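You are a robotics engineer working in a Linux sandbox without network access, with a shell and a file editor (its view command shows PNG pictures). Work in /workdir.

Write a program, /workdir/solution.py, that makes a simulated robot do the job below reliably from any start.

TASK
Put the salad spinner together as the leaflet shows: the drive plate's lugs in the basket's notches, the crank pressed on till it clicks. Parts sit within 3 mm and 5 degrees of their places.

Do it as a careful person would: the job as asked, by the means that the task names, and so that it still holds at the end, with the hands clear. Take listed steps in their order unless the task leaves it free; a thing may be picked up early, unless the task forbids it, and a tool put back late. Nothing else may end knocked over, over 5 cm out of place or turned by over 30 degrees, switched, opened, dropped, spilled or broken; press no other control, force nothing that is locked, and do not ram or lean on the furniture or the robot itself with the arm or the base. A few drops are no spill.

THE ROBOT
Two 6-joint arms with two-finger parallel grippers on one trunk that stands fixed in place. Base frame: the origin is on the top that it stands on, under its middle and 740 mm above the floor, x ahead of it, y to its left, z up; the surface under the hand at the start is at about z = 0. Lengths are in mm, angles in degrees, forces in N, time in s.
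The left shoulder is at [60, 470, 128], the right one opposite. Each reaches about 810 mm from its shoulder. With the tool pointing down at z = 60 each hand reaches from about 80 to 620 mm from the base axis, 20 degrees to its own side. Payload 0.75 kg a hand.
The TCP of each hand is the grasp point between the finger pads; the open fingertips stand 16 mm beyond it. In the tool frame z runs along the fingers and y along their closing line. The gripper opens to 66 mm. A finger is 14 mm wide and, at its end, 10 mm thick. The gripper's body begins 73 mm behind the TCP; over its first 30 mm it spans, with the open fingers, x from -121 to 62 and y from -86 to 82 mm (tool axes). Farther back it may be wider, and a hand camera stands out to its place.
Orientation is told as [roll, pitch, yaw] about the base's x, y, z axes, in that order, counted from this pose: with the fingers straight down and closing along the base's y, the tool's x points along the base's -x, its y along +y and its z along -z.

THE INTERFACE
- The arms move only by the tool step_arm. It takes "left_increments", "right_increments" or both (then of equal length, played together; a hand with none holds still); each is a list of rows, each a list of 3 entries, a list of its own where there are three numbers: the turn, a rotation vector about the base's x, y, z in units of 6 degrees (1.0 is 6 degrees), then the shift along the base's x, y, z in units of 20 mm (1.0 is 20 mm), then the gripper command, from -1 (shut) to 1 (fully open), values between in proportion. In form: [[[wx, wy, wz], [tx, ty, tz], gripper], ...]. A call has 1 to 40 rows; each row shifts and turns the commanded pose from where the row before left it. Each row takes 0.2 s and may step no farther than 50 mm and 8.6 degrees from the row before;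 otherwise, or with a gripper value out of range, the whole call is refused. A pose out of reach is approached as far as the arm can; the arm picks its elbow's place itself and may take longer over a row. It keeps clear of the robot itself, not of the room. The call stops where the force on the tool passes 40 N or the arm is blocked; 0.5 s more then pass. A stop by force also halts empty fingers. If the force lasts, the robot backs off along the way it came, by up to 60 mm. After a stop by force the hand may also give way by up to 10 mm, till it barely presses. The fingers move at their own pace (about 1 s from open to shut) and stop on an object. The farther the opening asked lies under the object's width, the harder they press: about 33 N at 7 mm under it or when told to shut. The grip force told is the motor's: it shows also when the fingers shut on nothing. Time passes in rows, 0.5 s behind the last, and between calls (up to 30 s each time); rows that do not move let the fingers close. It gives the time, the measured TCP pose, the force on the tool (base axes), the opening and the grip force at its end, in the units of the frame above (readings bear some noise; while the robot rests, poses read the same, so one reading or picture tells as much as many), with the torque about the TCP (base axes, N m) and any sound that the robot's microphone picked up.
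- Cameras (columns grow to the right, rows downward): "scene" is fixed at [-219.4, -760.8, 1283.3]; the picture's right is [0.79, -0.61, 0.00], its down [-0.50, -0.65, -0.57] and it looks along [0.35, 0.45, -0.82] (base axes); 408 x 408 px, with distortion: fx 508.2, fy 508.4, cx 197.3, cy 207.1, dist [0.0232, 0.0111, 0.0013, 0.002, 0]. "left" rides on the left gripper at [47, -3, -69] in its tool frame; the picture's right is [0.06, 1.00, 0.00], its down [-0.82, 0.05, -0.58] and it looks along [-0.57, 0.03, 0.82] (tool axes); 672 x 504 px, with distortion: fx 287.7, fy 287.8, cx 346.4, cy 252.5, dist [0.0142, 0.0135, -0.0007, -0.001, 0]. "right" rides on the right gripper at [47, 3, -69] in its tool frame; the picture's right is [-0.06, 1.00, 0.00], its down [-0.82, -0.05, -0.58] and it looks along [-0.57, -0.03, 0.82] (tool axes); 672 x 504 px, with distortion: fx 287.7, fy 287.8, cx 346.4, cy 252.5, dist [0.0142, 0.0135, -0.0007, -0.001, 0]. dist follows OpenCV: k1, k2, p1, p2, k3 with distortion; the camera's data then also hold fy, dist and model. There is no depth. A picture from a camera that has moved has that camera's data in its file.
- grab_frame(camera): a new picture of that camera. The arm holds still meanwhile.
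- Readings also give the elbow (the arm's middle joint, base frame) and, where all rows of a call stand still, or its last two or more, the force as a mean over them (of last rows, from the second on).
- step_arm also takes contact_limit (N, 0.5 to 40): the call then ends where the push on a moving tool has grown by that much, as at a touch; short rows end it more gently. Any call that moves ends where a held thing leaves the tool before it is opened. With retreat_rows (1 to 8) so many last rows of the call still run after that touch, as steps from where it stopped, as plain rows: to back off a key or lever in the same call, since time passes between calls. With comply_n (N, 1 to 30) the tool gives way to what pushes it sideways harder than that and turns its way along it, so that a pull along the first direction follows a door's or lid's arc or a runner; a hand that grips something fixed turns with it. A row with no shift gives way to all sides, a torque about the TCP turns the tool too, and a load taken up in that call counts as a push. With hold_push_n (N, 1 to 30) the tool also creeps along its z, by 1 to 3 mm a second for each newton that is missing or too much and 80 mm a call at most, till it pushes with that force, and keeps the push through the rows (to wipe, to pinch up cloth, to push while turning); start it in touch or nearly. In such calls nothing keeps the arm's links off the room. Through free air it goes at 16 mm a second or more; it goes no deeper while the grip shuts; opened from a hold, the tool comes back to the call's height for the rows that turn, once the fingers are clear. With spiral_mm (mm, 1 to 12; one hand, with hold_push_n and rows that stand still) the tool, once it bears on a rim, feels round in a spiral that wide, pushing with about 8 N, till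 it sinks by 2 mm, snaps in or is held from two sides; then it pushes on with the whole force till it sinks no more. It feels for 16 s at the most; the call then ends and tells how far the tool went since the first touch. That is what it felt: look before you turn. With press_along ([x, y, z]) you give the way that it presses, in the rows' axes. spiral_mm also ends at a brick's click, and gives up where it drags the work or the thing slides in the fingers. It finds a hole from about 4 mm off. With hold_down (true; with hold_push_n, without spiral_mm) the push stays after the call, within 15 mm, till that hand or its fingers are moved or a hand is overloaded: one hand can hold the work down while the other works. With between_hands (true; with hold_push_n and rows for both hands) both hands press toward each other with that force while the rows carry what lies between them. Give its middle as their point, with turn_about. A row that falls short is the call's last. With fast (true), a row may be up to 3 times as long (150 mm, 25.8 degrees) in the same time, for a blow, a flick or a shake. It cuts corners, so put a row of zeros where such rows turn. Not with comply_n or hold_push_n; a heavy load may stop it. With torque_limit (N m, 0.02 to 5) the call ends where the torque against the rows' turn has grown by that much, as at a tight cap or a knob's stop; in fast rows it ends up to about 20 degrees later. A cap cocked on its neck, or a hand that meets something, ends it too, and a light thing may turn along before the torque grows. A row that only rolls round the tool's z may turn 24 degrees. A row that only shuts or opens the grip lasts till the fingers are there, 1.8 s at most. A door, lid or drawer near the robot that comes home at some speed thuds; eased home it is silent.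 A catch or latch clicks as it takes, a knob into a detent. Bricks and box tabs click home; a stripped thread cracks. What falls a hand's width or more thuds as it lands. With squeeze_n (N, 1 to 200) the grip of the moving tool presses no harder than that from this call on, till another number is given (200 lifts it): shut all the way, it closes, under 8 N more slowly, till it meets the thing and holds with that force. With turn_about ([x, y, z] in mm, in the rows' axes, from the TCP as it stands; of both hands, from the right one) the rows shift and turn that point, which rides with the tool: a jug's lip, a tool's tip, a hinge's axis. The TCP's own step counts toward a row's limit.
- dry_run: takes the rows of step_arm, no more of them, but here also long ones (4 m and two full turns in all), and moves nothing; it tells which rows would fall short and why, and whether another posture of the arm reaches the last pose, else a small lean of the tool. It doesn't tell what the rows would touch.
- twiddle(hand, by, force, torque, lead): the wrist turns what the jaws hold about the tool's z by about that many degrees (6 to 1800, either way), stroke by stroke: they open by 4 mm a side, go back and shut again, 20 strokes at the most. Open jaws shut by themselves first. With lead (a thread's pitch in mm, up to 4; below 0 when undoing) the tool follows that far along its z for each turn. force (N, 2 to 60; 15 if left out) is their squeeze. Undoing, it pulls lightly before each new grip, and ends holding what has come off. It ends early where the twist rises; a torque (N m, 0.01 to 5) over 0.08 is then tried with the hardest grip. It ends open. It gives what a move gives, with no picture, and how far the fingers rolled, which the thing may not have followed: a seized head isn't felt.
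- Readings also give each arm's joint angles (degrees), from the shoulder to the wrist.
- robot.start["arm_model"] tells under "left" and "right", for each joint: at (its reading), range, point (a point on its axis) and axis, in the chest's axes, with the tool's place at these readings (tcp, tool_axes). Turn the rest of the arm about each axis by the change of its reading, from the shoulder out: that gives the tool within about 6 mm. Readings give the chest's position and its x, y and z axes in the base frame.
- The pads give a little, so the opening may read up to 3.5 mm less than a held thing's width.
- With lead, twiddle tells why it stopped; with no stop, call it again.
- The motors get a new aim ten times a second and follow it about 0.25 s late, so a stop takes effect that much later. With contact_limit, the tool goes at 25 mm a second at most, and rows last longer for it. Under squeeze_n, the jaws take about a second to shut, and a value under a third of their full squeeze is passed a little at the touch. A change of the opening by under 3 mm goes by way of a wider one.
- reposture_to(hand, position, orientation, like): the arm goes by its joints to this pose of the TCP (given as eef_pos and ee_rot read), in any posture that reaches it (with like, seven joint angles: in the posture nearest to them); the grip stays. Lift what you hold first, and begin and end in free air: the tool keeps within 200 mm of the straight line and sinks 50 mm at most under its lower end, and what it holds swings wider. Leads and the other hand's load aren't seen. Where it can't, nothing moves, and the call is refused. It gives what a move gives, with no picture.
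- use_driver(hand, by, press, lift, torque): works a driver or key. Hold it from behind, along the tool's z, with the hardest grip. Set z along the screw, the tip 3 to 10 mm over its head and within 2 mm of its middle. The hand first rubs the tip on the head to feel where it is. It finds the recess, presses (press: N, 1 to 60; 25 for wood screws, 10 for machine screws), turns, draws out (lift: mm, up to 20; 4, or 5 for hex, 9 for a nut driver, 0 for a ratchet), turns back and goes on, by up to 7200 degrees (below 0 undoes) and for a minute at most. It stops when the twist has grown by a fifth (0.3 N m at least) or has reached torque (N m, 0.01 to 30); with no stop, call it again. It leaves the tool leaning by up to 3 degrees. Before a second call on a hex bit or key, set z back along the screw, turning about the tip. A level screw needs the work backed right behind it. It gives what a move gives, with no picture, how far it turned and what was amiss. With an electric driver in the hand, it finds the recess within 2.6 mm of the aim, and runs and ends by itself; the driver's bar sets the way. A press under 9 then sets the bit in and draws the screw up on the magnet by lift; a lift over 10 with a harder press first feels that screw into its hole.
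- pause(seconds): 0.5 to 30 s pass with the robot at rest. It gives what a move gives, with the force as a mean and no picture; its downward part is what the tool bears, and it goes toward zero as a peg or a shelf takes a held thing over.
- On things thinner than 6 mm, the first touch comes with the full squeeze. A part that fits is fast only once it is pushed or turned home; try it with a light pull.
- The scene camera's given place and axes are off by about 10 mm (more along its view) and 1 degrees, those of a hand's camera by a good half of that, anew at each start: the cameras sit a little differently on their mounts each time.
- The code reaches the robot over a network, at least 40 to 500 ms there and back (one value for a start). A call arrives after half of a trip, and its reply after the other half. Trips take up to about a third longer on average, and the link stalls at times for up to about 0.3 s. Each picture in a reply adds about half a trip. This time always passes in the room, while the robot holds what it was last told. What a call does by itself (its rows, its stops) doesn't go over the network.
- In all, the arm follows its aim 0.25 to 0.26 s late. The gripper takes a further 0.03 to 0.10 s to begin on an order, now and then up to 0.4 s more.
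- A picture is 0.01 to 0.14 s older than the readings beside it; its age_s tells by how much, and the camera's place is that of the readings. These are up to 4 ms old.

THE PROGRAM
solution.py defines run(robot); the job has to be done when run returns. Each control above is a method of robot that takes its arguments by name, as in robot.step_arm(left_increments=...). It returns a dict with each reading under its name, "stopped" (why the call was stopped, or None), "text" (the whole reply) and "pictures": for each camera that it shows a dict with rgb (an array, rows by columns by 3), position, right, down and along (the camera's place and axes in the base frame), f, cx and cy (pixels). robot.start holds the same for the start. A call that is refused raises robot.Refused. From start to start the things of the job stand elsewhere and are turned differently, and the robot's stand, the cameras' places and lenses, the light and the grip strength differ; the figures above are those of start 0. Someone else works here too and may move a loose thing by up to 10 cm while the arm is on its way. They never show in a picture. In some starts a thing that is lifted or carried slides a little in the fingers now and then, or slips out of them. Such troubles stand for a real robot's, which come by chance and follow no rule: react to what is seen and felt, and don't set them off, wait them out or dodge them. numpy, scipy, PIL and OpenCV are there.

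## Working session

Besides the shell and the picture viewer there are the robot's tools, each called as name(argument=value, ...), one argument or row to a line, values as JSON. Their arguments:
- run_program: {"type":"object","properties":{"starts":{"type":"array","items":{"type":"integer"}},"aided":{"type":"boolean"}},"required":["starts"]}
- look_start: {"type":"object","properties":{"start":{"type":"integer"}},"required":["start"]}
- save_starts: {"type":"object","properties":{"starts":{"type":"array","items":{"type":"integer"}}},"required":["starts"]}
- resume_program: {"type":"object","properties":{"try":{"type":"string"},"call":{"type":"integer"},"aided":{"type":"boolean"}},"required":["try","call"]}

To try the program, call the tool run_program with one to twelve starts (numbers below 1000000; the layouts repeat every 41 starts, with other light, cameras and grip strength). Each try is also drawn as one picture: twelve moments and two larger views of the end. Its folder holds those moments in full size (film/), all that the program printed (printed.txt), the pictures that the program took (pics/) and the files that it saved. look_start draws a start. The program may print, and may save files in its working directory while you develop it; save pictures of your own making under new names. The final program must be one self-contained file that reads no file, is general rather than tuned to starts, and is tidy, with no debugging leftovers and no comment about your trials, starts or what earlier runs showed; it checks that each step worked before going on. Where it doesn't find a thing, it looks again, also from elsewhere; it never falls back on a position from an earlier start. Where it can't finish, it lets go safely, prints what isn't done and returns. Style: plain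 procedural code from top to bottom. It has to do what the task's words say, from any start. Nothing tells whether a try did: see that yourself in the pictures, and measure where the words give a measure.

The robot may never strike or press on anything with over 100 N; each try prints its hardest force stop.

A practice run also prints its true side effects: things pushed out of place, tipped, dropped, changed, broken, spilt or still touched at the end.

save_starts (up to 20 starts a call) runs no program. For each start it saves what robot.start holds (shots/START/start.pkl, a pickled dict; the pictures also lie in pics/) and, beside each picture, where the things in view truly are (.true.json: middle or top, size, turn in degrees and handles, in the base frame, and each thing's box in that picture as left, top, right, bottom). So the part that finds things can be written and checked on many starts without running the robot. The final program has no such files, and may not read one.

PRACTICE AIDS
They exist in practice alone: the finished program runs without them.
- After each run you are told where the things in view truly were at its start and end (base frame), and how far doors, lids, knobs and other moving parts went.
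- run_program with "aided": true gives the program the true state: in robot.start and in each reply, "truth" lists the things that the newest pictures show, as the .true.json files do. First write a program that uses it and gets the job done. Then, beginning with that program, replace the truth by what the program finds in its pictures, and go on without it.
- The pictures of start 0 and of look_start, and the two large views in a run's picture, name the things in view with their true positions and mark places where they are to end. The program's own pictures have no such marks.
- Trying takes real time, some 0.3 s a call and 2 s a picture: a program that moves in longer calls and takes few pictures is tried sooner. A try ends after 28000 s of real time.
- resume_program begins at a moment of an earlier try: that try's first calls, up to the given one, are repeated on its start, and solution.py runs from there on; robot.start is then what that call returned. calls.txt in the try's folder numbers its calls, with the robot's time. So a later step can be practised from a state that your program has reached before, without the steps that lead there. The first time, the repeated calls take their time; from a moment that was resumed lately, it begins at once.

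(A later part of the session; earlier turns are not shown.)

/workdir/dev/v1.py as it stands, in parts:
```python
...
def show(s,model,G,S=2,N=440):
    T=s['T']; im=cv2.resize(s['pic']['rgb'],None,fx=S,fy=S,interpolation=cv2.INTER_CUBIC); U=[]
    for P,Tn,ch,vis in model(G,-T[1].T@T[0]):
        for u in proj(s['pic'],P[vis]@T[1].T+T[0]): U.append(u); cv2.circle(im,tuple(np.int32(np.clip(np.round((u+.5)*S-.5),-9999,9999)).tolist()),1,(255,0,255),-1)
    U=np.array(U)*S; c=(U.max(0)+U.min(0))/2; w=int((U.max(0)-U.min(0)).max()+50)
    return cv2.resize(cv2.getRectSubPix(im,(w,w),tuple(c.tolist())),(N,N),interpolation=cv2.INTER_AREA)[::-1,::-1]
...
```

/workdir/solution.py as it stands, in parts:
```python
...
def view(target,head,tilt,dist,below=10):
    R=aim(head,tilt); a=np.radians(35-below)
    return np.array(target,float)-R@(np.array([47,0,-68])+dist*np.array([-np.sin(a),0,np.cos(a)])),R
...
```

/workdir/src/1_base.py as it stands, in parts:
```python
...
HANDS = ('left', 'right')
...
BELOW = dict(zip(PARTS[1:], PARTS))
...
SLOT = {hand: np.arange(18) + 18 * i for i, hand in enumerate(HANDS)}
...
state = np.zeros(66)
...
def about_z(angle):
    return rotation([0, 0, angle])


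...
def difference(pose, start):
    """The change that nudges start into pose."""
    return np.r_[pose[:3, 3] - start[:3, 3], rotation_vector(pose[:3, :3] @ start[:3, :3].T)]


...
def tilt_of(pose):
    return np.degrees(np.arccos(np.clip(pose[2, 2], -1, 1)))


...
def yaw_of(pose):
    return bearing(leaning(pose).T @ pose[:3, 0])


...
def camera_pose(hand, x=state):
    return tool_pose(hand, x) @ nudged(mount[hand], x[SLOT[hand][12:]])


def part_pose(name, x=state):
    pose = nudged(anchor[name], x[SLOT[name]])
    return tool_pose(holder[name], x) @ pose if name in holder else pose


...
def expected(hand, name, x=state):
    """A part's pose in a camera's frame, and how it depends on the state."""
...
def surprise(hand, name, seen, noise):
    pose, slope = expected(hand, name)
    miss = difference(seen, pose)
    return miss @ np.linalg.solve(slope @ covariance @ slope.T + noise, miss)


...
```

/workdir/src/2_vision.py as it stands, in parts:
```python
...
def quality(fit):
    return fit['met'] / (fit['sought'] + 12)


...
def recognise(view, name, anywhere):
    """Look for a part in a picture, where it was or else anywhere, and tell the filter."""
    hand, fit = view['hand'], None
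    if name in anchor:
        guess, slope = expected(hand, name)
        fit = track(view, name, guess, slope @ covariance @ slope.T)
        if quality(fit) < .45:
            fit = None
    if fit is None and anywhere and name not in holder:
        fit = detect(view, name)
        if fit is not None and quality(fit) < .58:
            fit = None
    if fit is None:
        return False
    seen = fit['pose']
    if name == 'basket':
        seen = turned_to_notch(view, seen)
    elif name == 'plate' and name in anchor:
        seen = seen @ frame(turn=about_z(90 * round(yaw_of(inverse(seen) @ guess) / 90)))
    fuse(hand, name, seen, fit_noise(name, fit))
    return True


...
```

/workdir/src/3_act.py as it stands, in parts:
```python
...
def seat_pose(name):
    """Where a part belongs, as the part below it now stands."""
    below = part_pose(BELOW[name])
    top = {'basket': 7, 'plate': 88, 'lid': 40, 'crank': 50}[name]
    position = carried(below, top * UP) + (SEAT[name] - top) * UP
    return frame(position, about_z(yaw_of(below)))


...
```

```bash
cd /workdir && cat src/3_act.py
```

```text
# ---------------------------------------------------------------- planning

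def excess(value, low, high, scale):
    return (np.maximum(np.maximum(low - value, value - high), 0) / scale) ** 2


def strain(q):
    """A cost for joints near their limits, for a stretched or folded arm and for a straight wrist."""
    soft = excess(q[1:], [-30, 55, -25, 30, -45], [35, 145, 25, 105, 45], [14, 14, 25, 9, 45])
    hard = excess(q[1:], [-65, 27, -110, 10, -140], [62, 170, 110, 121, 140], 1)
    return soft.sum() + hard.sum()


def clearance(balls, names):
    """The least room between an arm's balls and the table or these parts."""
    rooms = [solid_distance(name, part_pose(name), balls[:, :3]) for name in names
             if name in anchor and name not in holder]
    return (np.min(rooms + [balls[:, 2] - 8], axis=0) - balls[:, 3]).min()


def room_between(balls, others):
    return (np.linalg.norm(balls[:, None, :3] - others[:, :3], axis=2) - balls[:, 3:] - others[:, 3]).min()


def trespass(balls):
    """A cost for leaving the space over the parts: toward the leaflet, the sides or the robot's own post."""
    x, y, z, radius = balls.T
    front = part_pose('bowl')[0, 3] + 150 if 'bowl' in anchor else 420
    sides = [part_pose(name)[1, 3] for name in anchor if name not in holder]
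    return (excess((x + radius - .5 * z).max(), -np.inf, front, 25)
            + excess((y + radius).max(), -np.inf, max([575] + [side + 120 for side in sides]), 12)
            + excess((y - radius)[z < 220].min(initial=0), min([-575] + [side - 130 for side in sides]), np.inf, 25)
            + excess((np.hypot(x, y) - radius).min(), 80, np.inf, 12))


def pose_cost(hand, tool, touching=(), others=()):
    """What speaks against a pose; the fingers may be close to the parts they are touching."""
    q = joints_for(hand, tool)
    balls = arm_balls(hand, q)
    room = min(clearance(balls[10:], PARTS), clearance(balls[:10] + [0, 0, 20 * bool(touching), 0],
                                                      [name for name in PARTS if name not in touching]))
    cost = strain(q) + trespass(balls) + excess(room, 25, np.inf, 7)
    return cost + sum(excess(room_between(balls, other), 55, np.inf, 10) for other in others)


def vantage(hand, point, elevation, distance, others=()):
    """A tool pose from which the camera looks down on a point, about at this angle and distance."""
    choices = []
    for swing in range(-60, 61, 20):
        for steeper in (-8, 0, 8, 16):
            for under in (2, 12, 22):
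                turn = aimed(bearing(point - SHOULDER[hand]) + swing, 55 - elevation - steeper + under)
                for scale in (.85, 1, 1.15):
                    sight = about_y(under - 35)[:, 2] * distance * scale
                    tool = frame(point - turn @ (mount[hand][:3, 3] + sight), turn)
                    fancy = (steeper / 10) ** 2 + ((under - 18) / 14) ** 2 + ((scale - 1) / .2) ** 2
                    choices.append((fancy + strain(joints_for(hand, tool)), tool, fancy))
    choices.sort(key=lambda choice: choice[0])
    return min(choices[:120], key=lambda choice: choice[2] + pose_cost(hand, choice[1], others=others))[1]


def grasp_pose(name, part, heading, tilt, side):
    """The tool's pose on a part: round its middle, or on one side of the basket's rim."""
    turn = aimed(heading, tilt)
    position = side * BASKET_RIM * turn[:, 1] - turn @ PAD
    position[2] = TIP_HEIGHT[name] - (FINGER[1:3] @ turn.T)[:, 2].min()
    return frame(part[:3, 3], leaning(part)) @ frame(position, turn)


def seat_pose(name):
    """Where a part belongs, as the part below it now stands."""
    below = part_pose(BELOW[name])
    top = {'basket': 7, 'plate': 88, 'lid': 40, 'crank': 50}[name]
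    position = carried(below, top * UP) + (SEAT[name] - top) * UP
    return frame(position, about_z(yaw_of(below)))


def knob_cost(angle):
    """A cost for the knob's place, from straight ahead of the fingers: best where the camera sees it."""
    angle = abs(wrapped(angle))
    return 0 if angle > 170 else 100 if angle > 95 else .5 + angle / 45


def plan_carry(name, start, goal, free_turn):
    """The best hand and grasp for taking a part from start to goal."""
    plans = []
    for hand in HANDS:
        for tilt in range(-10, 50, 8):
            for side in (1, -1) if name == 'basket' else (0,):
                ends = []
                for part, back, lift in ((start, 95, 0), (goal, 0, HOVER[name])):
                    ends.append([])
                    for angle in range(0, 360, 15):
                        heading = yaw_of(part) + angle
                        if abs(wrapped(heading - bearing(part[:3, 3] - SHOULDER[hand]))) < 95:
                            tool = grasp_pose(name, part, heading, tilt, side)
                            cost = pose_cost(hand, tool, [name] + fitted) + strain(
                                joints_for(hand, raised(backed(tool, back), lift)))
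                            ends[-1].append((cost, angle, heading))
                for cost, angle, heading in ends[0]:
                    cost += ((tilt - 14) / 20) ** 2 + (knob_cost(angle) if name == 'crank' else 0)
                    plans += [dict(cost=cost + more + (wrapped(last - heading) / 100) ** 2, hand=hand, tilt=tilt,
                                   side=side, heading=heading, last_heading=last)
                              for more, last_angle, last in ends[1] if free_turn or (last_angle - angle) % 90 == 0]
    return min(plans, key=lambda plan: plan['cost'])


# ------------------------------------------------------------------ motion

def take_readings(reply):
    for hand in HANDS:
        roll, pitch, yaw = reply[hand + '_ee_rot']
        turn = about_z(yaw) @ about_y(pitch) @ rotation([roll, 0, 0]) @ aimed(0, 0)
        joints[hand] = joints_for(hand, frame(reply[hand + '_eef_pos'], turn))
        opening[hand] = reply[hand + '_finger_gap']
    if 'snap' in str(reply.get('heard')) or 'click' in str(reply.get('heard')):
        events.add('click')
    for name, hand in list(holder.items()):
        if opening[hand] < max(1.5, WIDTH[name] - 5) or 'left the tool' in str(reply.get('stopped')):
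            print(f'The {name} has left the fingers.')
            del holder[name], anchor[name]


def send(robot, hand, rows):
    """Play rows of (shift, turn); False where the robot stopped early."""
    for first in range(0, len(rows), 40):
        reply = robot.step_arm(**{hand + '_increments': [
            [(row[3:] / 6).tolist(), (row[:3] / 20).tolist(), grip_order[hand]] for row in rows[first:first + 40]]})
        take_readings(reply)
        if reply['stopped']:
            return False
    return True


def follow(robot, hand, path, pressing=False):
    """Lead the tool through poses, with each joint's aim ahead by what friction takes."""
    start, errors, ahead, way = joints[hand], joint_errors(hand), lag[hand], np.zeros(6)
    q, aim, rows = start, forward(hand, start + ahead), []
    ahead = ahead if pressing else np.clip(ahead, -PLAY, PLAY)
    for pose in path:
        target = joints_for(hand, pose) - errors
        moving = np.abs(target - q) > .06
        way, q = np.where(moving, np.sign(target - q), way), np.where(moving, target, q)
        ahead = np.where(moving, way * PLAY, ahead)
        change = difference(forward(hand, q + ahead), aim)
        count = int(max(np.linalg.norm(change[:3]) / 48, np.linalg.norm(change[3:]) / 8.3)) + 1
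        rows += [change / count] * count
        aim = nudged(aim, change)
    finished = send(robot, hand, rows + [np.zeros(6)] * 2)
    behind = q + ahead - joints[hand]
    if not pressing:
        behind = np.where(way * (joints[hand] - start) > .15, way * PLAY, np.clip(behind, -PLAY, PLAY))
    lag[hand] = behind * finished
    let_sway(hand, 5 * np.abs(joints[hand] - start).sum())
    return finished


def line(start, end, pace):
    change = difference(end, start)
    count = int(max(np.linalg.norm(change[:3]) / pace, np.linalg.norm(change[3:]) / 5.5)) + 1
    return [nudged(start, change * (i + 1) / count) for i in range(count)]


def move(robot, hand, poses, pace=25, pressing=False):
    """Go along straight lines through poses."""
    starts = [tool_pose(hand)] + poses
    return follow(robot, hand, [step for pair in zip(starts, poses) for step in line(*pair, pace)], pressing)


def settle(robot, hand, tool, pace=25, tolerance=.8):
    """Go to a pose and correct what is left, sideways above all."""
    for _ in range(4):
        if not move(robot, hand, [tool], pace):
            return False
        if np.linalg.norm(difference(tool, tool_pose(hand)) * [1, 1, .3, 1, 1, 1]) < tolerance:
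            break
    return True


def travel(robot, hand, tool):
    """Take an empty hand to a pose, by as high a way as the things in between ask for."""
    here, other = tool_pose(hand), arm_balls(OTHER[hand], true_joints(OTHER[hand]))
    ways = []
    for height, inward in ((0, 0), (170, 0), (230, 0), (230, 70), (290, 70), (290, 150)):
        ends = [nudged(pose, np.r_[inward * unit(SHOULDER[hand][:2] - pose[:2, 3]), max(0, height - pose[2, 3]), 0, 0, 0])
                for pose in (here, tool)]
        first, last = (joints_for(hand, pose) for pose in ends)
        swing = np.linspace(first, last, int(np.abs(last - first).max() / 4) + 2)[1:]
        path = line(here, ends[0], 30) + [forward(hand, q) for q in swing] + line(ends[1], tool, 30)
        cost = 0
        for pose in path[len(path) > 2:-1]:
            q = joints_for(hand, pose)
            balls = arm_balls(hand, q)
            cost = max(cost, excess(clearance(balls, PARTS), 30, np.inf, 7) + trespass(balls) + strain(q) / 4
                       + excess(room_between(balls, other), 45, np.inf, 10))
        ways.append((cost + .3 * len(ways), path))
    return follow(robot, hand, min(ways, key=lambda way: way[0])[1])


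def set_opening(robot, hand, width):
    grip_order[hand] = float(np.clip(width / 33 - 1, -1, 1))
    send(robot, hand, [np.zeros(6)])


def park(robot, hand):
    """Lift a hand clear, on its own side."""
    side = np.sign(SHOULDER[hand][1])
    travel(robot, hand, frame([290, 400 * side, 270], aimed(-15 * side, -5)))


def look_from(robot, hand, tool, others=()):
    """Take a hand to a pose, with the other one out of its way."""
    other = OTHER[hand]
    if room_between(arm_balls(hand, joints_for(hand, tool)), arm_balls(other, true_joints(other))) < 35:
        park(robot, other)
    return travel(robot, hand, tool)


def look_at(robot, hand, point, elevation, distance):
    other = arm_balls(OTHER[hand], true_joints(OTHER[hand]))
    look_from(robot, hand, vantage(hand, point, elevation, distance, [other]))


def nearer_hand(point):
    return min(HANDS, key=lambda hand: np.linalg.norm(point - SHOULDER[hand]))


# ------------------------------------------------------------------- steps

def survey(robot):
    """Look over the work area with both cameras. This also calibrates the arms."""
    for hand in HANDS:
        side = np.sign(SHOULDER[hand][1])
        for y, elevation in ((90, 50), (230, 80), (420, 70)):
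            look_at(robot, hand, np.array([280, y * side, 20.]), elevation, 320)
            glance(robot, hand, PARTS, [name for name in PARTS if name not in anchor])
    for hand in HANDS:
        covariance[SLOT[hand][:6], SLOT[hand][:6]] += .15 ** 2


def locate(robot, name):
    """Find a part: where it was last seen, then all over the work area."""
    places = [(part_pose(name)[:3, 3], 65)] if name in anchor else []
    if fitted[-1] in anchor:
        places.append((part_pose(fitted[-1])[:3, 3], 60))
    places += [(np.array([x, y, 20.]), elevation) for x, elevation in ((280, 75), (200, 85), (380, 55))
               for y in (200, -200, 420, -420, 1, -1)]
    for point, elevation in places:
        hand = nearer_hand(point)
        look_at(robot, hand, point, elevation, 300)
        if glance(robot, hand, [name], [name]):
            return True
    return False


def watch(robot, hand, name, others):
    """Post a hand's camera beside the spinner and find the part that the next one goes on."""
    below = BELOW[name]
    for elevation in (34, 46, 58):
        point = part_pose(below)[:3, 3] * [1, 1, 0] + {'basket': 60, 'plate': 90, 'lid': 110, 'crank': 120}[name] * UP
        events.discard('notches')
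        look_from(robot, hand, vantage(hand, point, elevation, 255, others))
        before = part_pose(below)
        if glance(robot, hand, [below], [below]) and (name != 'plate' or 'notches' in events):
            align_stack()
            if apart(before, part_pose(below)) < 25:
                return True
    return False


def align_stack():
    """The parts in place move with the topmost."""
    top = part_pose(fitted[-1])
    for name in fitted[:-1]:
        pose = part_pose(name)
        if apart(pose, top) > 8:
            restart(name, frame(np.r_[top[:2, 3], pose[2, 3]], pose[:3, :3]), spread([3, 3, 1], 1))


def pick(robot, name, plan):
    """Close in on a part, looking at each stage, grip it and lift it a little."""
    hand, planned = plan['hand'], part_pose(name)

    def grasp():
        tool = grasp_pose(name, part_pose(name), plan['heading'], plan['tilt'], plan['side'])
        if name == 'basket' and apart(part_pose(name), part_pose('bowl')) < 30:
            tool = raised(tool, np.clip(87 - part_pose(name)[2, 3] - TIP_HEIGHT[name], 0, 6))
        return tool

    set_opening(robot, hand, 66)
    look_from(robot, hand, backed(grasp(), 95))
    if not glance(robot, hand, [name], [name]):
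        return locate(robot, name) and False
    for distance in (30, 0):
        if apart(part_pose(name), planned) > 20:
            break
        if not distance:
            set_opening(robot, hand, OPENING[name])
        aim = grasp()
        if not settle(robot, hand, backed(aim, distance), 20 if distance else 10, 1.2):
            break
        if not glance(robot, hand, [name], [name] * bool(distance)):
            if distance:
                break
        if not distance:
            if apart(grasp(), aim) > 8:
                break
            if np.linalg.norm(difference(grasp(), tool_pose(hand))[:3]) > 2:
                settle(robot, hand, grasp(), 6, 1.2)
            pose = part_pose(name)
            set_opening(robot, hand, 0)
            if not max(1.5, WIDTH[name] - 4) < opening[hand] < WIDTH[name] + 4:
                break
            holder[name] = hand
            restart(name, pose, spread(3, 4))
            move(robot, hand, [raised(tool_pose(hand), 25)], 12)
            if name in holder:
                glance(robot, hand, [name])
                return True
            break
    withdraw(robot, hand, OPENING[name])
    return False


def withdraw(robot, hand, width):
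    """Open the fingers and draw them back off whatever they are at."""
    set_opening(robot, hand, width)
    move(robot, hand, [backed(tool_pose(hand), 30), raised(backed(tool_pose(hand), 70), 20)], 15)
    set_opening(robot, hand, 66)


def release(robot, name):
    hand, pose = holder[name], part_pose(name)
    move(robot, hand, [tool_pose(hand)])
    if holder.pop(name, None):
        restart(name, pose, spread([2.5, 2.5, 4], 3))
    withdraw(robot, hand, 16 if name == 'basket' else OPENING[name])


def tool_for(name, goal, heading, turn_to_goal=False):
    """The tool's pose that holds the part level at the goal, about at this heading."""
    grasp = inverse(part_pose(name)) @ tool_pose(holder[name])
    turn = heading - heading_of(goal @ grasp)
    return goal @ frame(turn=about_z(90 * round(turn / 90) if turn_to_goal else turn)) @ grasp


def may_have_slid(name):
    loosen(name, spread([1, .3, 1], [.7, 1.5, .7]))


def carry(robot, name, goal, heading, height):
    """Carry the held part toward a goal, low where the way is free, and raise it short of it."""
    hand, start = holder[name], part_pose(name)
    way = goal[:2, 3] - start[:2, 3]
    share = max(0, 1 - 220 / max(np.linalg.norm(way), 1))
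    first_heading = heading_of(tool_pose(hand))
    low = start[2, 3]
    for other in anchor:
        track = start[:2, 3] + np.linspace(0, share, 12)[:, None] * way
        if other != name and share and np.linalg.norm(track - part_pose(other)[:2, 3], axis=1).min() < 195:
            low = max(low, part_pose(other)[2, 3] + SOLIDS[other][-1][3] + 20)
    stops = ((0, low), (share, low), (share, max(low, height)))
    return move(robot, hand, [tool_for(name, frame(np.r_[start[:2, 3] + done * way, z]),
                                       first_heading + done * wrapped(heading - first_heading))
                              for done, z in stops]) and name in holder


def align(robot, name, heading, height, tolerance):
    """Hold the part level over its seat, as the other hand's camera sees it."""
    hand = holder[name]

    def aim():
        return tool_for(name, raised(seat_pose(name), height), heading, name == 'plate')

    for turn in range(6):
        if not settle(robot, hand, aim(), 25 if height == HOVER[name] else 15, tolerance * .7) or name not in holder:
            return False
        may_have_slid(name)
        seen = glance(robot, hand, [name])
        seen |= glance(robot, OTHER[hand], [name] + [BELOW[name]] * (height == HOVER[name] or name == 'crank'))
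        miss = difference(tool_for(name, seat_pose(name), heading_of(tool_pose(hand)), name == 'plate'), tool_pose(hand))
        off = np.linalg.norm((part_pose(name) @ np.r_[0, 0, 0, 1] - seat_pose(name)[:, 3])[:2])
        if name in seen and off < tolerance * (1 + turn / 4) and np.linalg.norm(miss[3:]) < 1.2 * (1 + turn / 4):
            return True
    return name in seen and off < 4


def place(robot, name, plan):
    """Bring the held part over its seat, lower it and let go; the crank is pressed till it clicks."""
    hand, heading, origin = plan['hand'], plan['last_heading'], part_pose(name)
    planned = seat_pose(name)
    if not carry(robot, name, planned, heading, planned[2, 3] + HOVER[name]):
        return
    may_have_slid(name)
    glance(robot, hand, [name])
    if not glance(robot, OTHER[hand], [BELOW[name]], [BELOW[name]]):
        print('not seen', BELOW[name])
    align_stack()
    if not (align(robot, name, heading, HOVER[name], 3) and align(robot, name, heading, ENTRY[name], 1)):
        return

    def lowered(height):
        return raised(tool_pose(hand), seat_pose(name)[2, 3] + height - part_pose(name)[2, 3])

    def aim(height):
        return tool_for(name, raised(seat_pose(name), height), heading, name == 'plate')

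    events.discard('click')
    if name == 'crank':
        for height in (8, -4, -10, -16, -22):
            if name in holder and 'click' not in events:
                move(robot, hand, [aim(height)], 4, pressing=True)
    else:
        if name == 'lid':
            settle(robot, hand, aim(14), 6, 1.5)
        if name in holder:
            move(robot, hand, [aim(LET_GO[name])], 4, pressing=True)
    if name in holder:
        release(robot, name)


def is_seated(name):
    pose, seat = part_pose(name), seat_pose(name)
    turn = abs(wrapped(yaw_of(pose) - yaw_of(seat), 90)) if name == 'plate' else 0
    return (apart(pose, seat) < 4 and pose[2, 3] - seat[2, 3] < 2.3 and tilt_of(pose) < (5 if name == 'crank' else 2.5)
            and turn < 5 and (name != 'crank' or 'click' in events))


def install(robot, name):
    """Fit one part, trying again until the cameras show it on its seat."""
    for _ in range(8):
        if not all(part in anchor or locate(robot, part) for part in (BELOW[name], name)):
            return False
        plan = plan_carry(name, part_pose(name), seat_pose(name), name != 'plate')
        hand = plan['hand']
        poses = [grasp_pose(name, part_pose(name), plan['heading'], plan['tilt'], plan['side'])] + [
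            raised(grasp_pose(name, seat_pose(name), plan['last_heading'], plan['tilt'], plan['side']), height)
            for height in (0, HOVER[name])]
        if not watch(robot, OTHER[hand], name, [arm_balls(hand, joints_for(hand, pose)) for pose in poses]):
            if not locate(robot, BELOW[name]):
                return False
            continue
        if not pick(robot, name, plan):
            continue
        place(robot, name, plan)
        if name in holder:
            release(robot, name)
        if name in anchor:
            seen = glance(robot, OTHER[hand], [name]) | glance(robot, hand, [name])
            if seen and is_seated(name):
                return True
            if not seen:
                del anchor[name]
        else:
            withdraw(robot, hand, 66)
    return False


def run(robot):
    take_readings(robot.start)
    for hand in HANDS:
        lag[hand], grip_order[hand] = np.zeros(6), 1.
        calibrate_camera(hand, robot.start['pictures'][hand])
    for hand in HANDS:
        view = develop(hand, robot.start['pictures'][hand])
        for name in PARTS:
            recognise(view, name, name not in anchor)
    survey(robot)
    for name in PARTS[1:]:
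        if not install(robot, name):
            break
        fitted.append(name)
        print(f'The {name} is in place.')
    for hand in HANDS:
        park(robot, hand)
    if len(fitted) < len(PARTS):
        print('Not done:', ', '.join(PARTS[len(fitted):]))
```

```bash
cd /workdir && cat dev/t_start.py && cat dev/mont.py dev/crop.py && ls runs/015_start2 && head -50 runs/015_start2/calls.txt && cat shots/0/pics/*right*.true.json | head -80
```

```text
import sys,glob,pickle,json,time,importlib
sys.path.insert(0,'/workdir/src')
import numpy as np
np.set_printoptions(precision=1,suppress=True,linewidth=190)
import sol as S
_,MX,NOM=pickle.load(open('/workdir/dev/fing.pkl','rb'))
keys=sys.argv[1:] or sorted([d.split('/')[1] for d in glob.glob('shots/*/start.pkl')],key=int)
for k in keys:
    importlib.reload(S)
    s=pickle.load(open(f'shots/{k}/start.pkl','rb')); S.take_readings(s); t0=time.time(); out=k+' '
    T={}
    for g in glob.glob(f'shots/{k}/pics/*.true.json'):
        for t in json.load(open(g))['things']:
            if 'grater' not in t['name']: T[t['name'].split()[-1]]=t
    for h in S.HANDS:
        ok=S.calibrate_camera(h,s['pictures'][h]); e=np.linalg.norm(S.mount[h][:3,3]-NOM[h][0]-MX[(k,h)][:3]); out+='cal %d %.1f '%(ok,e)
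    for h in S.HANDS:
        v=S.develop(h,s['pictures'][h]); out+='| '
        for n in S.PARTS:
            f=S.detect(v,n)
            if f is None or f['met']==0: continue
            P=S.camera_pose(h)@f['pose']; t=T.get(n)
            c=P[:3,3]+(27.5*P[:3,0] if n=='crank' else 0)
            e=np.linalg.norm(c[:2]-t['centre'][:2]) if t else -1
            if S.quality(f)>.35 or e<30: out+='%s %.2f(%d)%s  '%(n[:3],S.quality(f),f['sought'],'' if 0<=e<35 else ' FALSE')
    print(out,'%.1fs'%(time.time()-t0),flush=True)
import sys
from PIL import Image, ImageDraw
def mont(files,out,cols=2,rot=True,scale=1):
    ims=[Image.open(f).convert('RGB') for f in files]
    w,h=[int(x*scale) for x in ims[0].size]
    M=Image.new('RGB',(w*cols,h*((len(ims)+cols-1)//cols)))
    for i,(f,im) in enumerate(zip(files,ims)):
        if rot and 'scene' not in f: im=im.rotate(180)
        im=im.resize((int(im.size[0]*scale),int(im.size[1]*scale)),Image.LANCZOS)
        ImageDraw.Draw(im).text((4,4),f[-40:],fill=(255,255,0))
        M.paste(im,(w*(i%cols),h*(i//cols)))
    M.save(out)
if __name__=='__main__':
    a=sys.argv[1:]
    mont(a[3:],a[0],int(a[1]),True,float(a[2]))
import sys
from PIL import Image, ImageDraw, ImageEnhance
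# crop.py out cols size file:cx,cy,half[,gain] ...   (coordinates in the 180-rotated picture)
out=sys.argv[1]; cols=int(sys.argv[2]); N=int(sys.argv[3]); it=sys.argv[4:]
M=Image.new('RGB',(N*cols,N*((len(it)+cols-1)//cols)))
for i,a in enumerate(it):
    f,c=a.split(':'); c=[float(x) for x in c.split(',')]
    im=Image.open(f).convert('RGB')
    if 'scene' not in f and 'film' not in f: im=im.rotate(180)
    im=im.crop((c[0]-c[2],c[1]-c[2],c[0]+c[2],c[1]+c[2])).resize((N,N),Image.BICUBIC)
    if len(c)>3: im=ImageEnhance.Brightness(im).enhance(c[3])
    ImageDraw.Draw(im).text((4,4),f[-30:],fill=(255,255,0))
    M.paste(im,(N*(i%cols),N*(i//cols)))
M.save(out)
calls.txt
film
film.png
pics
printed.txt
solution.py
views.pkl
1 2.2 s step_arm
2 4.8 s step_arm
3 5.0 s grab_frame
4 7.5 s step_arm
5 7.7 s grab_frame
6 10.0 s step_arm
7 10.2 s grab_frame
8 12.4 s step_arm
9 12.6 s grab_frame
10 15.1 s step_arm
11 15.3 s grab_frame
12 17.9 s step_arm
13 18.1 s grab_frame
14 20.6 s step_arm
15 20.8 s grab_frame
16 23.2 s step_arm
17 23.5 s grab_frame
18 26.2 s step_arm
19 26.4 s grab_frame
{"time_s": 0.0, "things": [{"name": "spinner bowl", "centre": [288.0, -39.0, 43.0], "size": [172.0, 172.0, 85.0], "yaw": -89.0, "tilt": 0, "foot_top_z": [0.0, 85.0], "box": [385, -21, 708, 165]}, {"name": "spinner basket", "centre": [252.0, 243.0, 52.0], "size": [152.0, 152.0, 88.0], "yaw": -60.0, "tilt": 0, "foot_top_z": [8.0, 96.0]}, {"name": "drive plate", "centre": [282.0, -231.0, 31.0], "size": [153.0, 153.0, 46.0], "yaw": -99.0, "tilt": 0, "foot_top_z": [8.0, 54.0], "box": [141, -9, 343, 132]}, {"name": "spinner lid", "centre": [319.0, -464.0, 29.0], "size": [182.0, 182.0, 42.0], "yaw": -46.0, "tilt": 0, "foot_top_z": [8.0, 50.0], "box": [-18, -22, 131, 194]}, {"name": "spinner crank", "centre":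 [268.0, 441.0, 19.0], "size": [24.0, 79.0, 38.0], "yaw": -118.0, "tilt": 0, "foot_top_z": [0.0, 38.0]}, {"name": "cream cutting board", "centre": [321.0, 223.0, 4.0], "size": [306.0, 206.0, 8.0], "yaw": -92.0, "tilt": 0, "foot_top_z": [0.0, 8.0], "box": [571, -21, 708, 170]}, {"name": "blue cutting board", "centre": [294.0, -341.0, 4.0], "size": [386.0, 206.0, 8.0], "yaw": -89.0, "tilt": 0, "foot_top_z": [0.0, 8.0], "box": [-4, -20, 362, 182]}, {"name": "salad spinner leaflet", "centre": [597.0, -97.0, 133.0], "size": [420.0, 193.0, 265.0], "yaw": -90.0, "tilt": 0, "foot_top_z": [0.0, 265.0], "box": [204, 237, 647, 518]}]}
```

```bash
cd /workdir && ls runs/015_start2/pics | head -8; cat > dev/log.py <<'EOF'


# ======================================================= development logging
import pickle as _pk, time as _time, traceback as _tb
np.set_printoptions(precision=1, suppress=True, linewidth=200)
_L = dict(n=0, depth=0, clock=0, truth={}, calls=[], fits=[], f=None)


def _log(*a):
    if _L['f'] is None:
        _L['f'] = open('log.txt', 'w')
    print('%3d %6.1f ' % (_L['n'], _L['clock']) + '  ' * _L['depth'] + ' '.join(str(x) for x in a), file=_L['f'], flush=True)


def _p(P):
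    return '(%.1f %.1f %.1f y%.1f t%.1f)' % (*P[:3, 3], yaw_of(P), tilt_of(P))


def _t(name):
    t = _L['truth'].get(name)
    if not t:
        return ''
    c = np.array(t['centre'][:2])
    if name == 'crank':
        c = c - 27.5 * about_z(t['yaw'] + 90)[:2, 0]
    return 'TRUE(%.0f %.0f %.0f y%.0f t%.0f)' % (*c, t['foot_top_z'][0], t['yaw'], t['tilt'])


class _Robot:
    def __init__(s, r):
        s.r, s.start, s.Refused = r, r.start, r.Refused
        s.note(r.start)
        _L['calls'].append(('start', {}, s.slim(r.start)))

    def slim(s, rep):
        rep = dict(rep)
        rep['pictures'] = {k: {a: b for a, b in v.items() if a != 'rgb'} for k, v in (rep.get('pictures') or {}).items()}
        return rep

    def note(s, rep):
        _L['clock'] = rep.get('clock', _L['clock'])
        for t in rep.get('truth') or []:
            if isinstance(t, dict) and 'grater' not in t['name']:
                _L['truth'][t['name'].split()[-1]] = t

    def __getattr__(s, k):
        def call(**kw):
            try:
                rep = getattr(s.r, k)(**kw)
            except Exception as e:
                _log('REFUSED', k, e)
                raise
            _L['n'] += 1
            s.note(rep)
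            _L['calls'].append((k, kw, s.slim(rep)))
            if k == 'step_arm':
                h = 'left' if 'left_increments' in kw else 'right'
                _log('.', h, len(kw[h + '_increments']), np.array(rep[h + '_eef_pos']), 'F', np.array(rep[h + '_wrist_force']), 'gap', rep[h + '_finger_gap'],
                     ('HEARD %s' % rep['heard']) if rep.get('heard') else '', ('STOPPED %s' % rep['stopped']) if rep['stopped'] else '',
                     [x for x in rep if 'reach' in x or 'short' in x] or '')
            return rep
        return call


def _wrap(name, show=lambda *a, **k: '', after=lambda r, *a, **k: ''):
    f = globals()[name]

    def g(*a, **k):
        _log(name, show(*a, **k))
        _L['depth'] += 1
        t0 = _time.process_time()
        try:
            r = f(*a, **k)
        finally:
            _L['depth'] -= 1
        x = after(r, *a, **k)
        if x:
            _log('<', name, x, 'cpu %.1f' % (_time.process_time() - t0))
        return r
    globals()[name] = g


def _strs(*a, **k):
    return ' '.join(str(x) for x in a if isinstance(x, (str, int, float)))


for _n in 'survey locate watch pick place release carry align install park withdraw set_down relay fit_on press inspect'.split():
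    if _n in globals():
        _wrap(_n, _strs, lambda r, *a, **k: 'None' if r is None else str(r))
_wrap('plan_carry', _strs, lambda r, *a, **k: str({x: (round(float(y), 1) if not isinstance(y, str) else y) for x, y in r.items() if np.isscalar(y)}))
_wrap('is_seated', lambda n: n + ' ' + _p(part_pose(n)) + ' seat ' + _p(seat_pose(n)) + ' ' + _t(n) + ' below ' + _t(BELOW[n]), lambda r, *a: str(r))
_track, _detect, _recognise, _fuse = track, detect, recognise, fuse


def track(view, name, guess, doubt):
    fit = _track(view, name, guess, doubt)
    if not _L.get('in'):
        _L['last'] = 'track %.2f/%d' % (quality(fit), fit['sought'])
        _L['fits'].append((_L['n'], view['hand'], name, guess, fit['pose'], quality(fit)))
    return fit


def detect(view, name):
    _L['in'] = 1
    fit = _detect(view, name)
    _L['in'] = 0
    if fit is not None:
        _L['last'] += ' detect %.2f/%d' % (quality(fit), fit['sought'])
        _L['fits'].append((_L['n'], view['hand'], name, None, fit['pose'], quality(fit)))
    return fit


def fuse(hand, name, seen, noise):
    if name in anchor:
        e = expected(hand, name)[0]
        d = difference(camera_pose(hand) @ seen, camera_pose(hand) @ e)
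        _L['last'] += ' miss %s chi %.0f' % (d, surprise(hand, name, seen, noise))
    _fuse(hand, name, seen, noise)


def recognise(view, name, *a, **k):
    _L['last'] = ''
    t0 = _time.process_time()
    r = _recognise(view, name, *a, **k)
    if r or _L['last']:
        _log('SEE' if r else 'not', view['hand'], name, _L['last'], _p(part_pose(name)) if r else '', _t(name), '%.1fs' % (_time.process_time() - t0))
    return r


_run = run


def run(robot):
    try:
        _run(_Robot(robot))
    except Exception:
        _log(_tb.format_exc())
        raise
    finally:
        for h in HANDS:
            _log(h, 'errors', state[SLOT[h]])
        for n in anchor:
            _log('END', n, _p(part_pose(n)), _t(n))
        _log('cpu', _time.process_time())
        _pk.dump((_L['calls'], _L['fits'], mount, told_mount), open('calls.pkl', 'wb'))
EOF
cat > dev/build.sh <<'EOF'
#!/bin/bash
cd /workdir
cat src/1_base.py src/2_vision.py src/3_act.py > src/sol.py
if [ "$1" = final ]; then cp src/sol.py solution.py; else cat src/sol.py dev/log.py > solution.py; fi
python3 -c "import solution" && rm -rf __pycache__ && echo built
EOF
chmod +x dev/build.sh
python3 - <<'EOF'
import re
p='/workdir/src/2_vision.py'; s=open(p).read()
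s=s.replace("quality(fit) < .58","quality(fit) < .66")
open(p,'w').write(s)
EOF
dev/build.sh
```

```text
000_left.json
000_left.png
000_right.json
000_right.png
000_scene.json
000_scene.png
003_left.json
003_left.png
built
```

run_program(
  starts=[2],
  aided=true,
)

```text
start 2: the program ran to its end; ended at 255 s after 168 calls; force stops 0; side effects: none; picture: runs/016_start2/film.png
truly, at the start (base frame, mm): spinner bowl middle [302.0, 27.0, 43.0], turned -86.0 degrees; spinner basket middle [335.0, 242.0, 52.0], turned 4.0 degrees; drive plate middle [306.0, -170.0, 31.0], turned -94.0 degrees; spinner lid middle [296.0, -452.0, 29.0], turned -175.0 degrees; spinner crank middle [294.0, 423.0, 27.0], turned 48.0 degrees; cream cutting board middle [307.0, 287.0, 4.0], turned -90.0 degrees; blue cutting board middle [310.0, -295.0, 4.0], turned -90.0 degrees; salad spinner leaflet middle [560.0, 63.0, 133.0], turned -87.0 degrees
truly, at the end (base frame, mm): spinner bowl middle [302.0, 27.0, 43.0], turned -86.0 degrees; spinner basket middle [302.0, 28.0, 51.0], turned 2.0 degrees; spinner lid middle [302.0, 28.0, 99.0], turned -155.0 degrees; spinner crank middle [280.0, 47.0, 140.0], turned 48.0 degrees; blue cutting board middle [310.0, -295.0, 4.0], turned -90.0 degrees; cream cutting board middle [307.0, 287.0, 4.0], turned -90.0 degrees; grater housing middle [370.0, -610.0, 76.0], turned -90.0 degrees; grater crank middle [256.0, -595.0, 12.0], turned 162.0 degrees
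The basket is in place.
The plate is in place.
The lid is in place.
The crank is in place.
```

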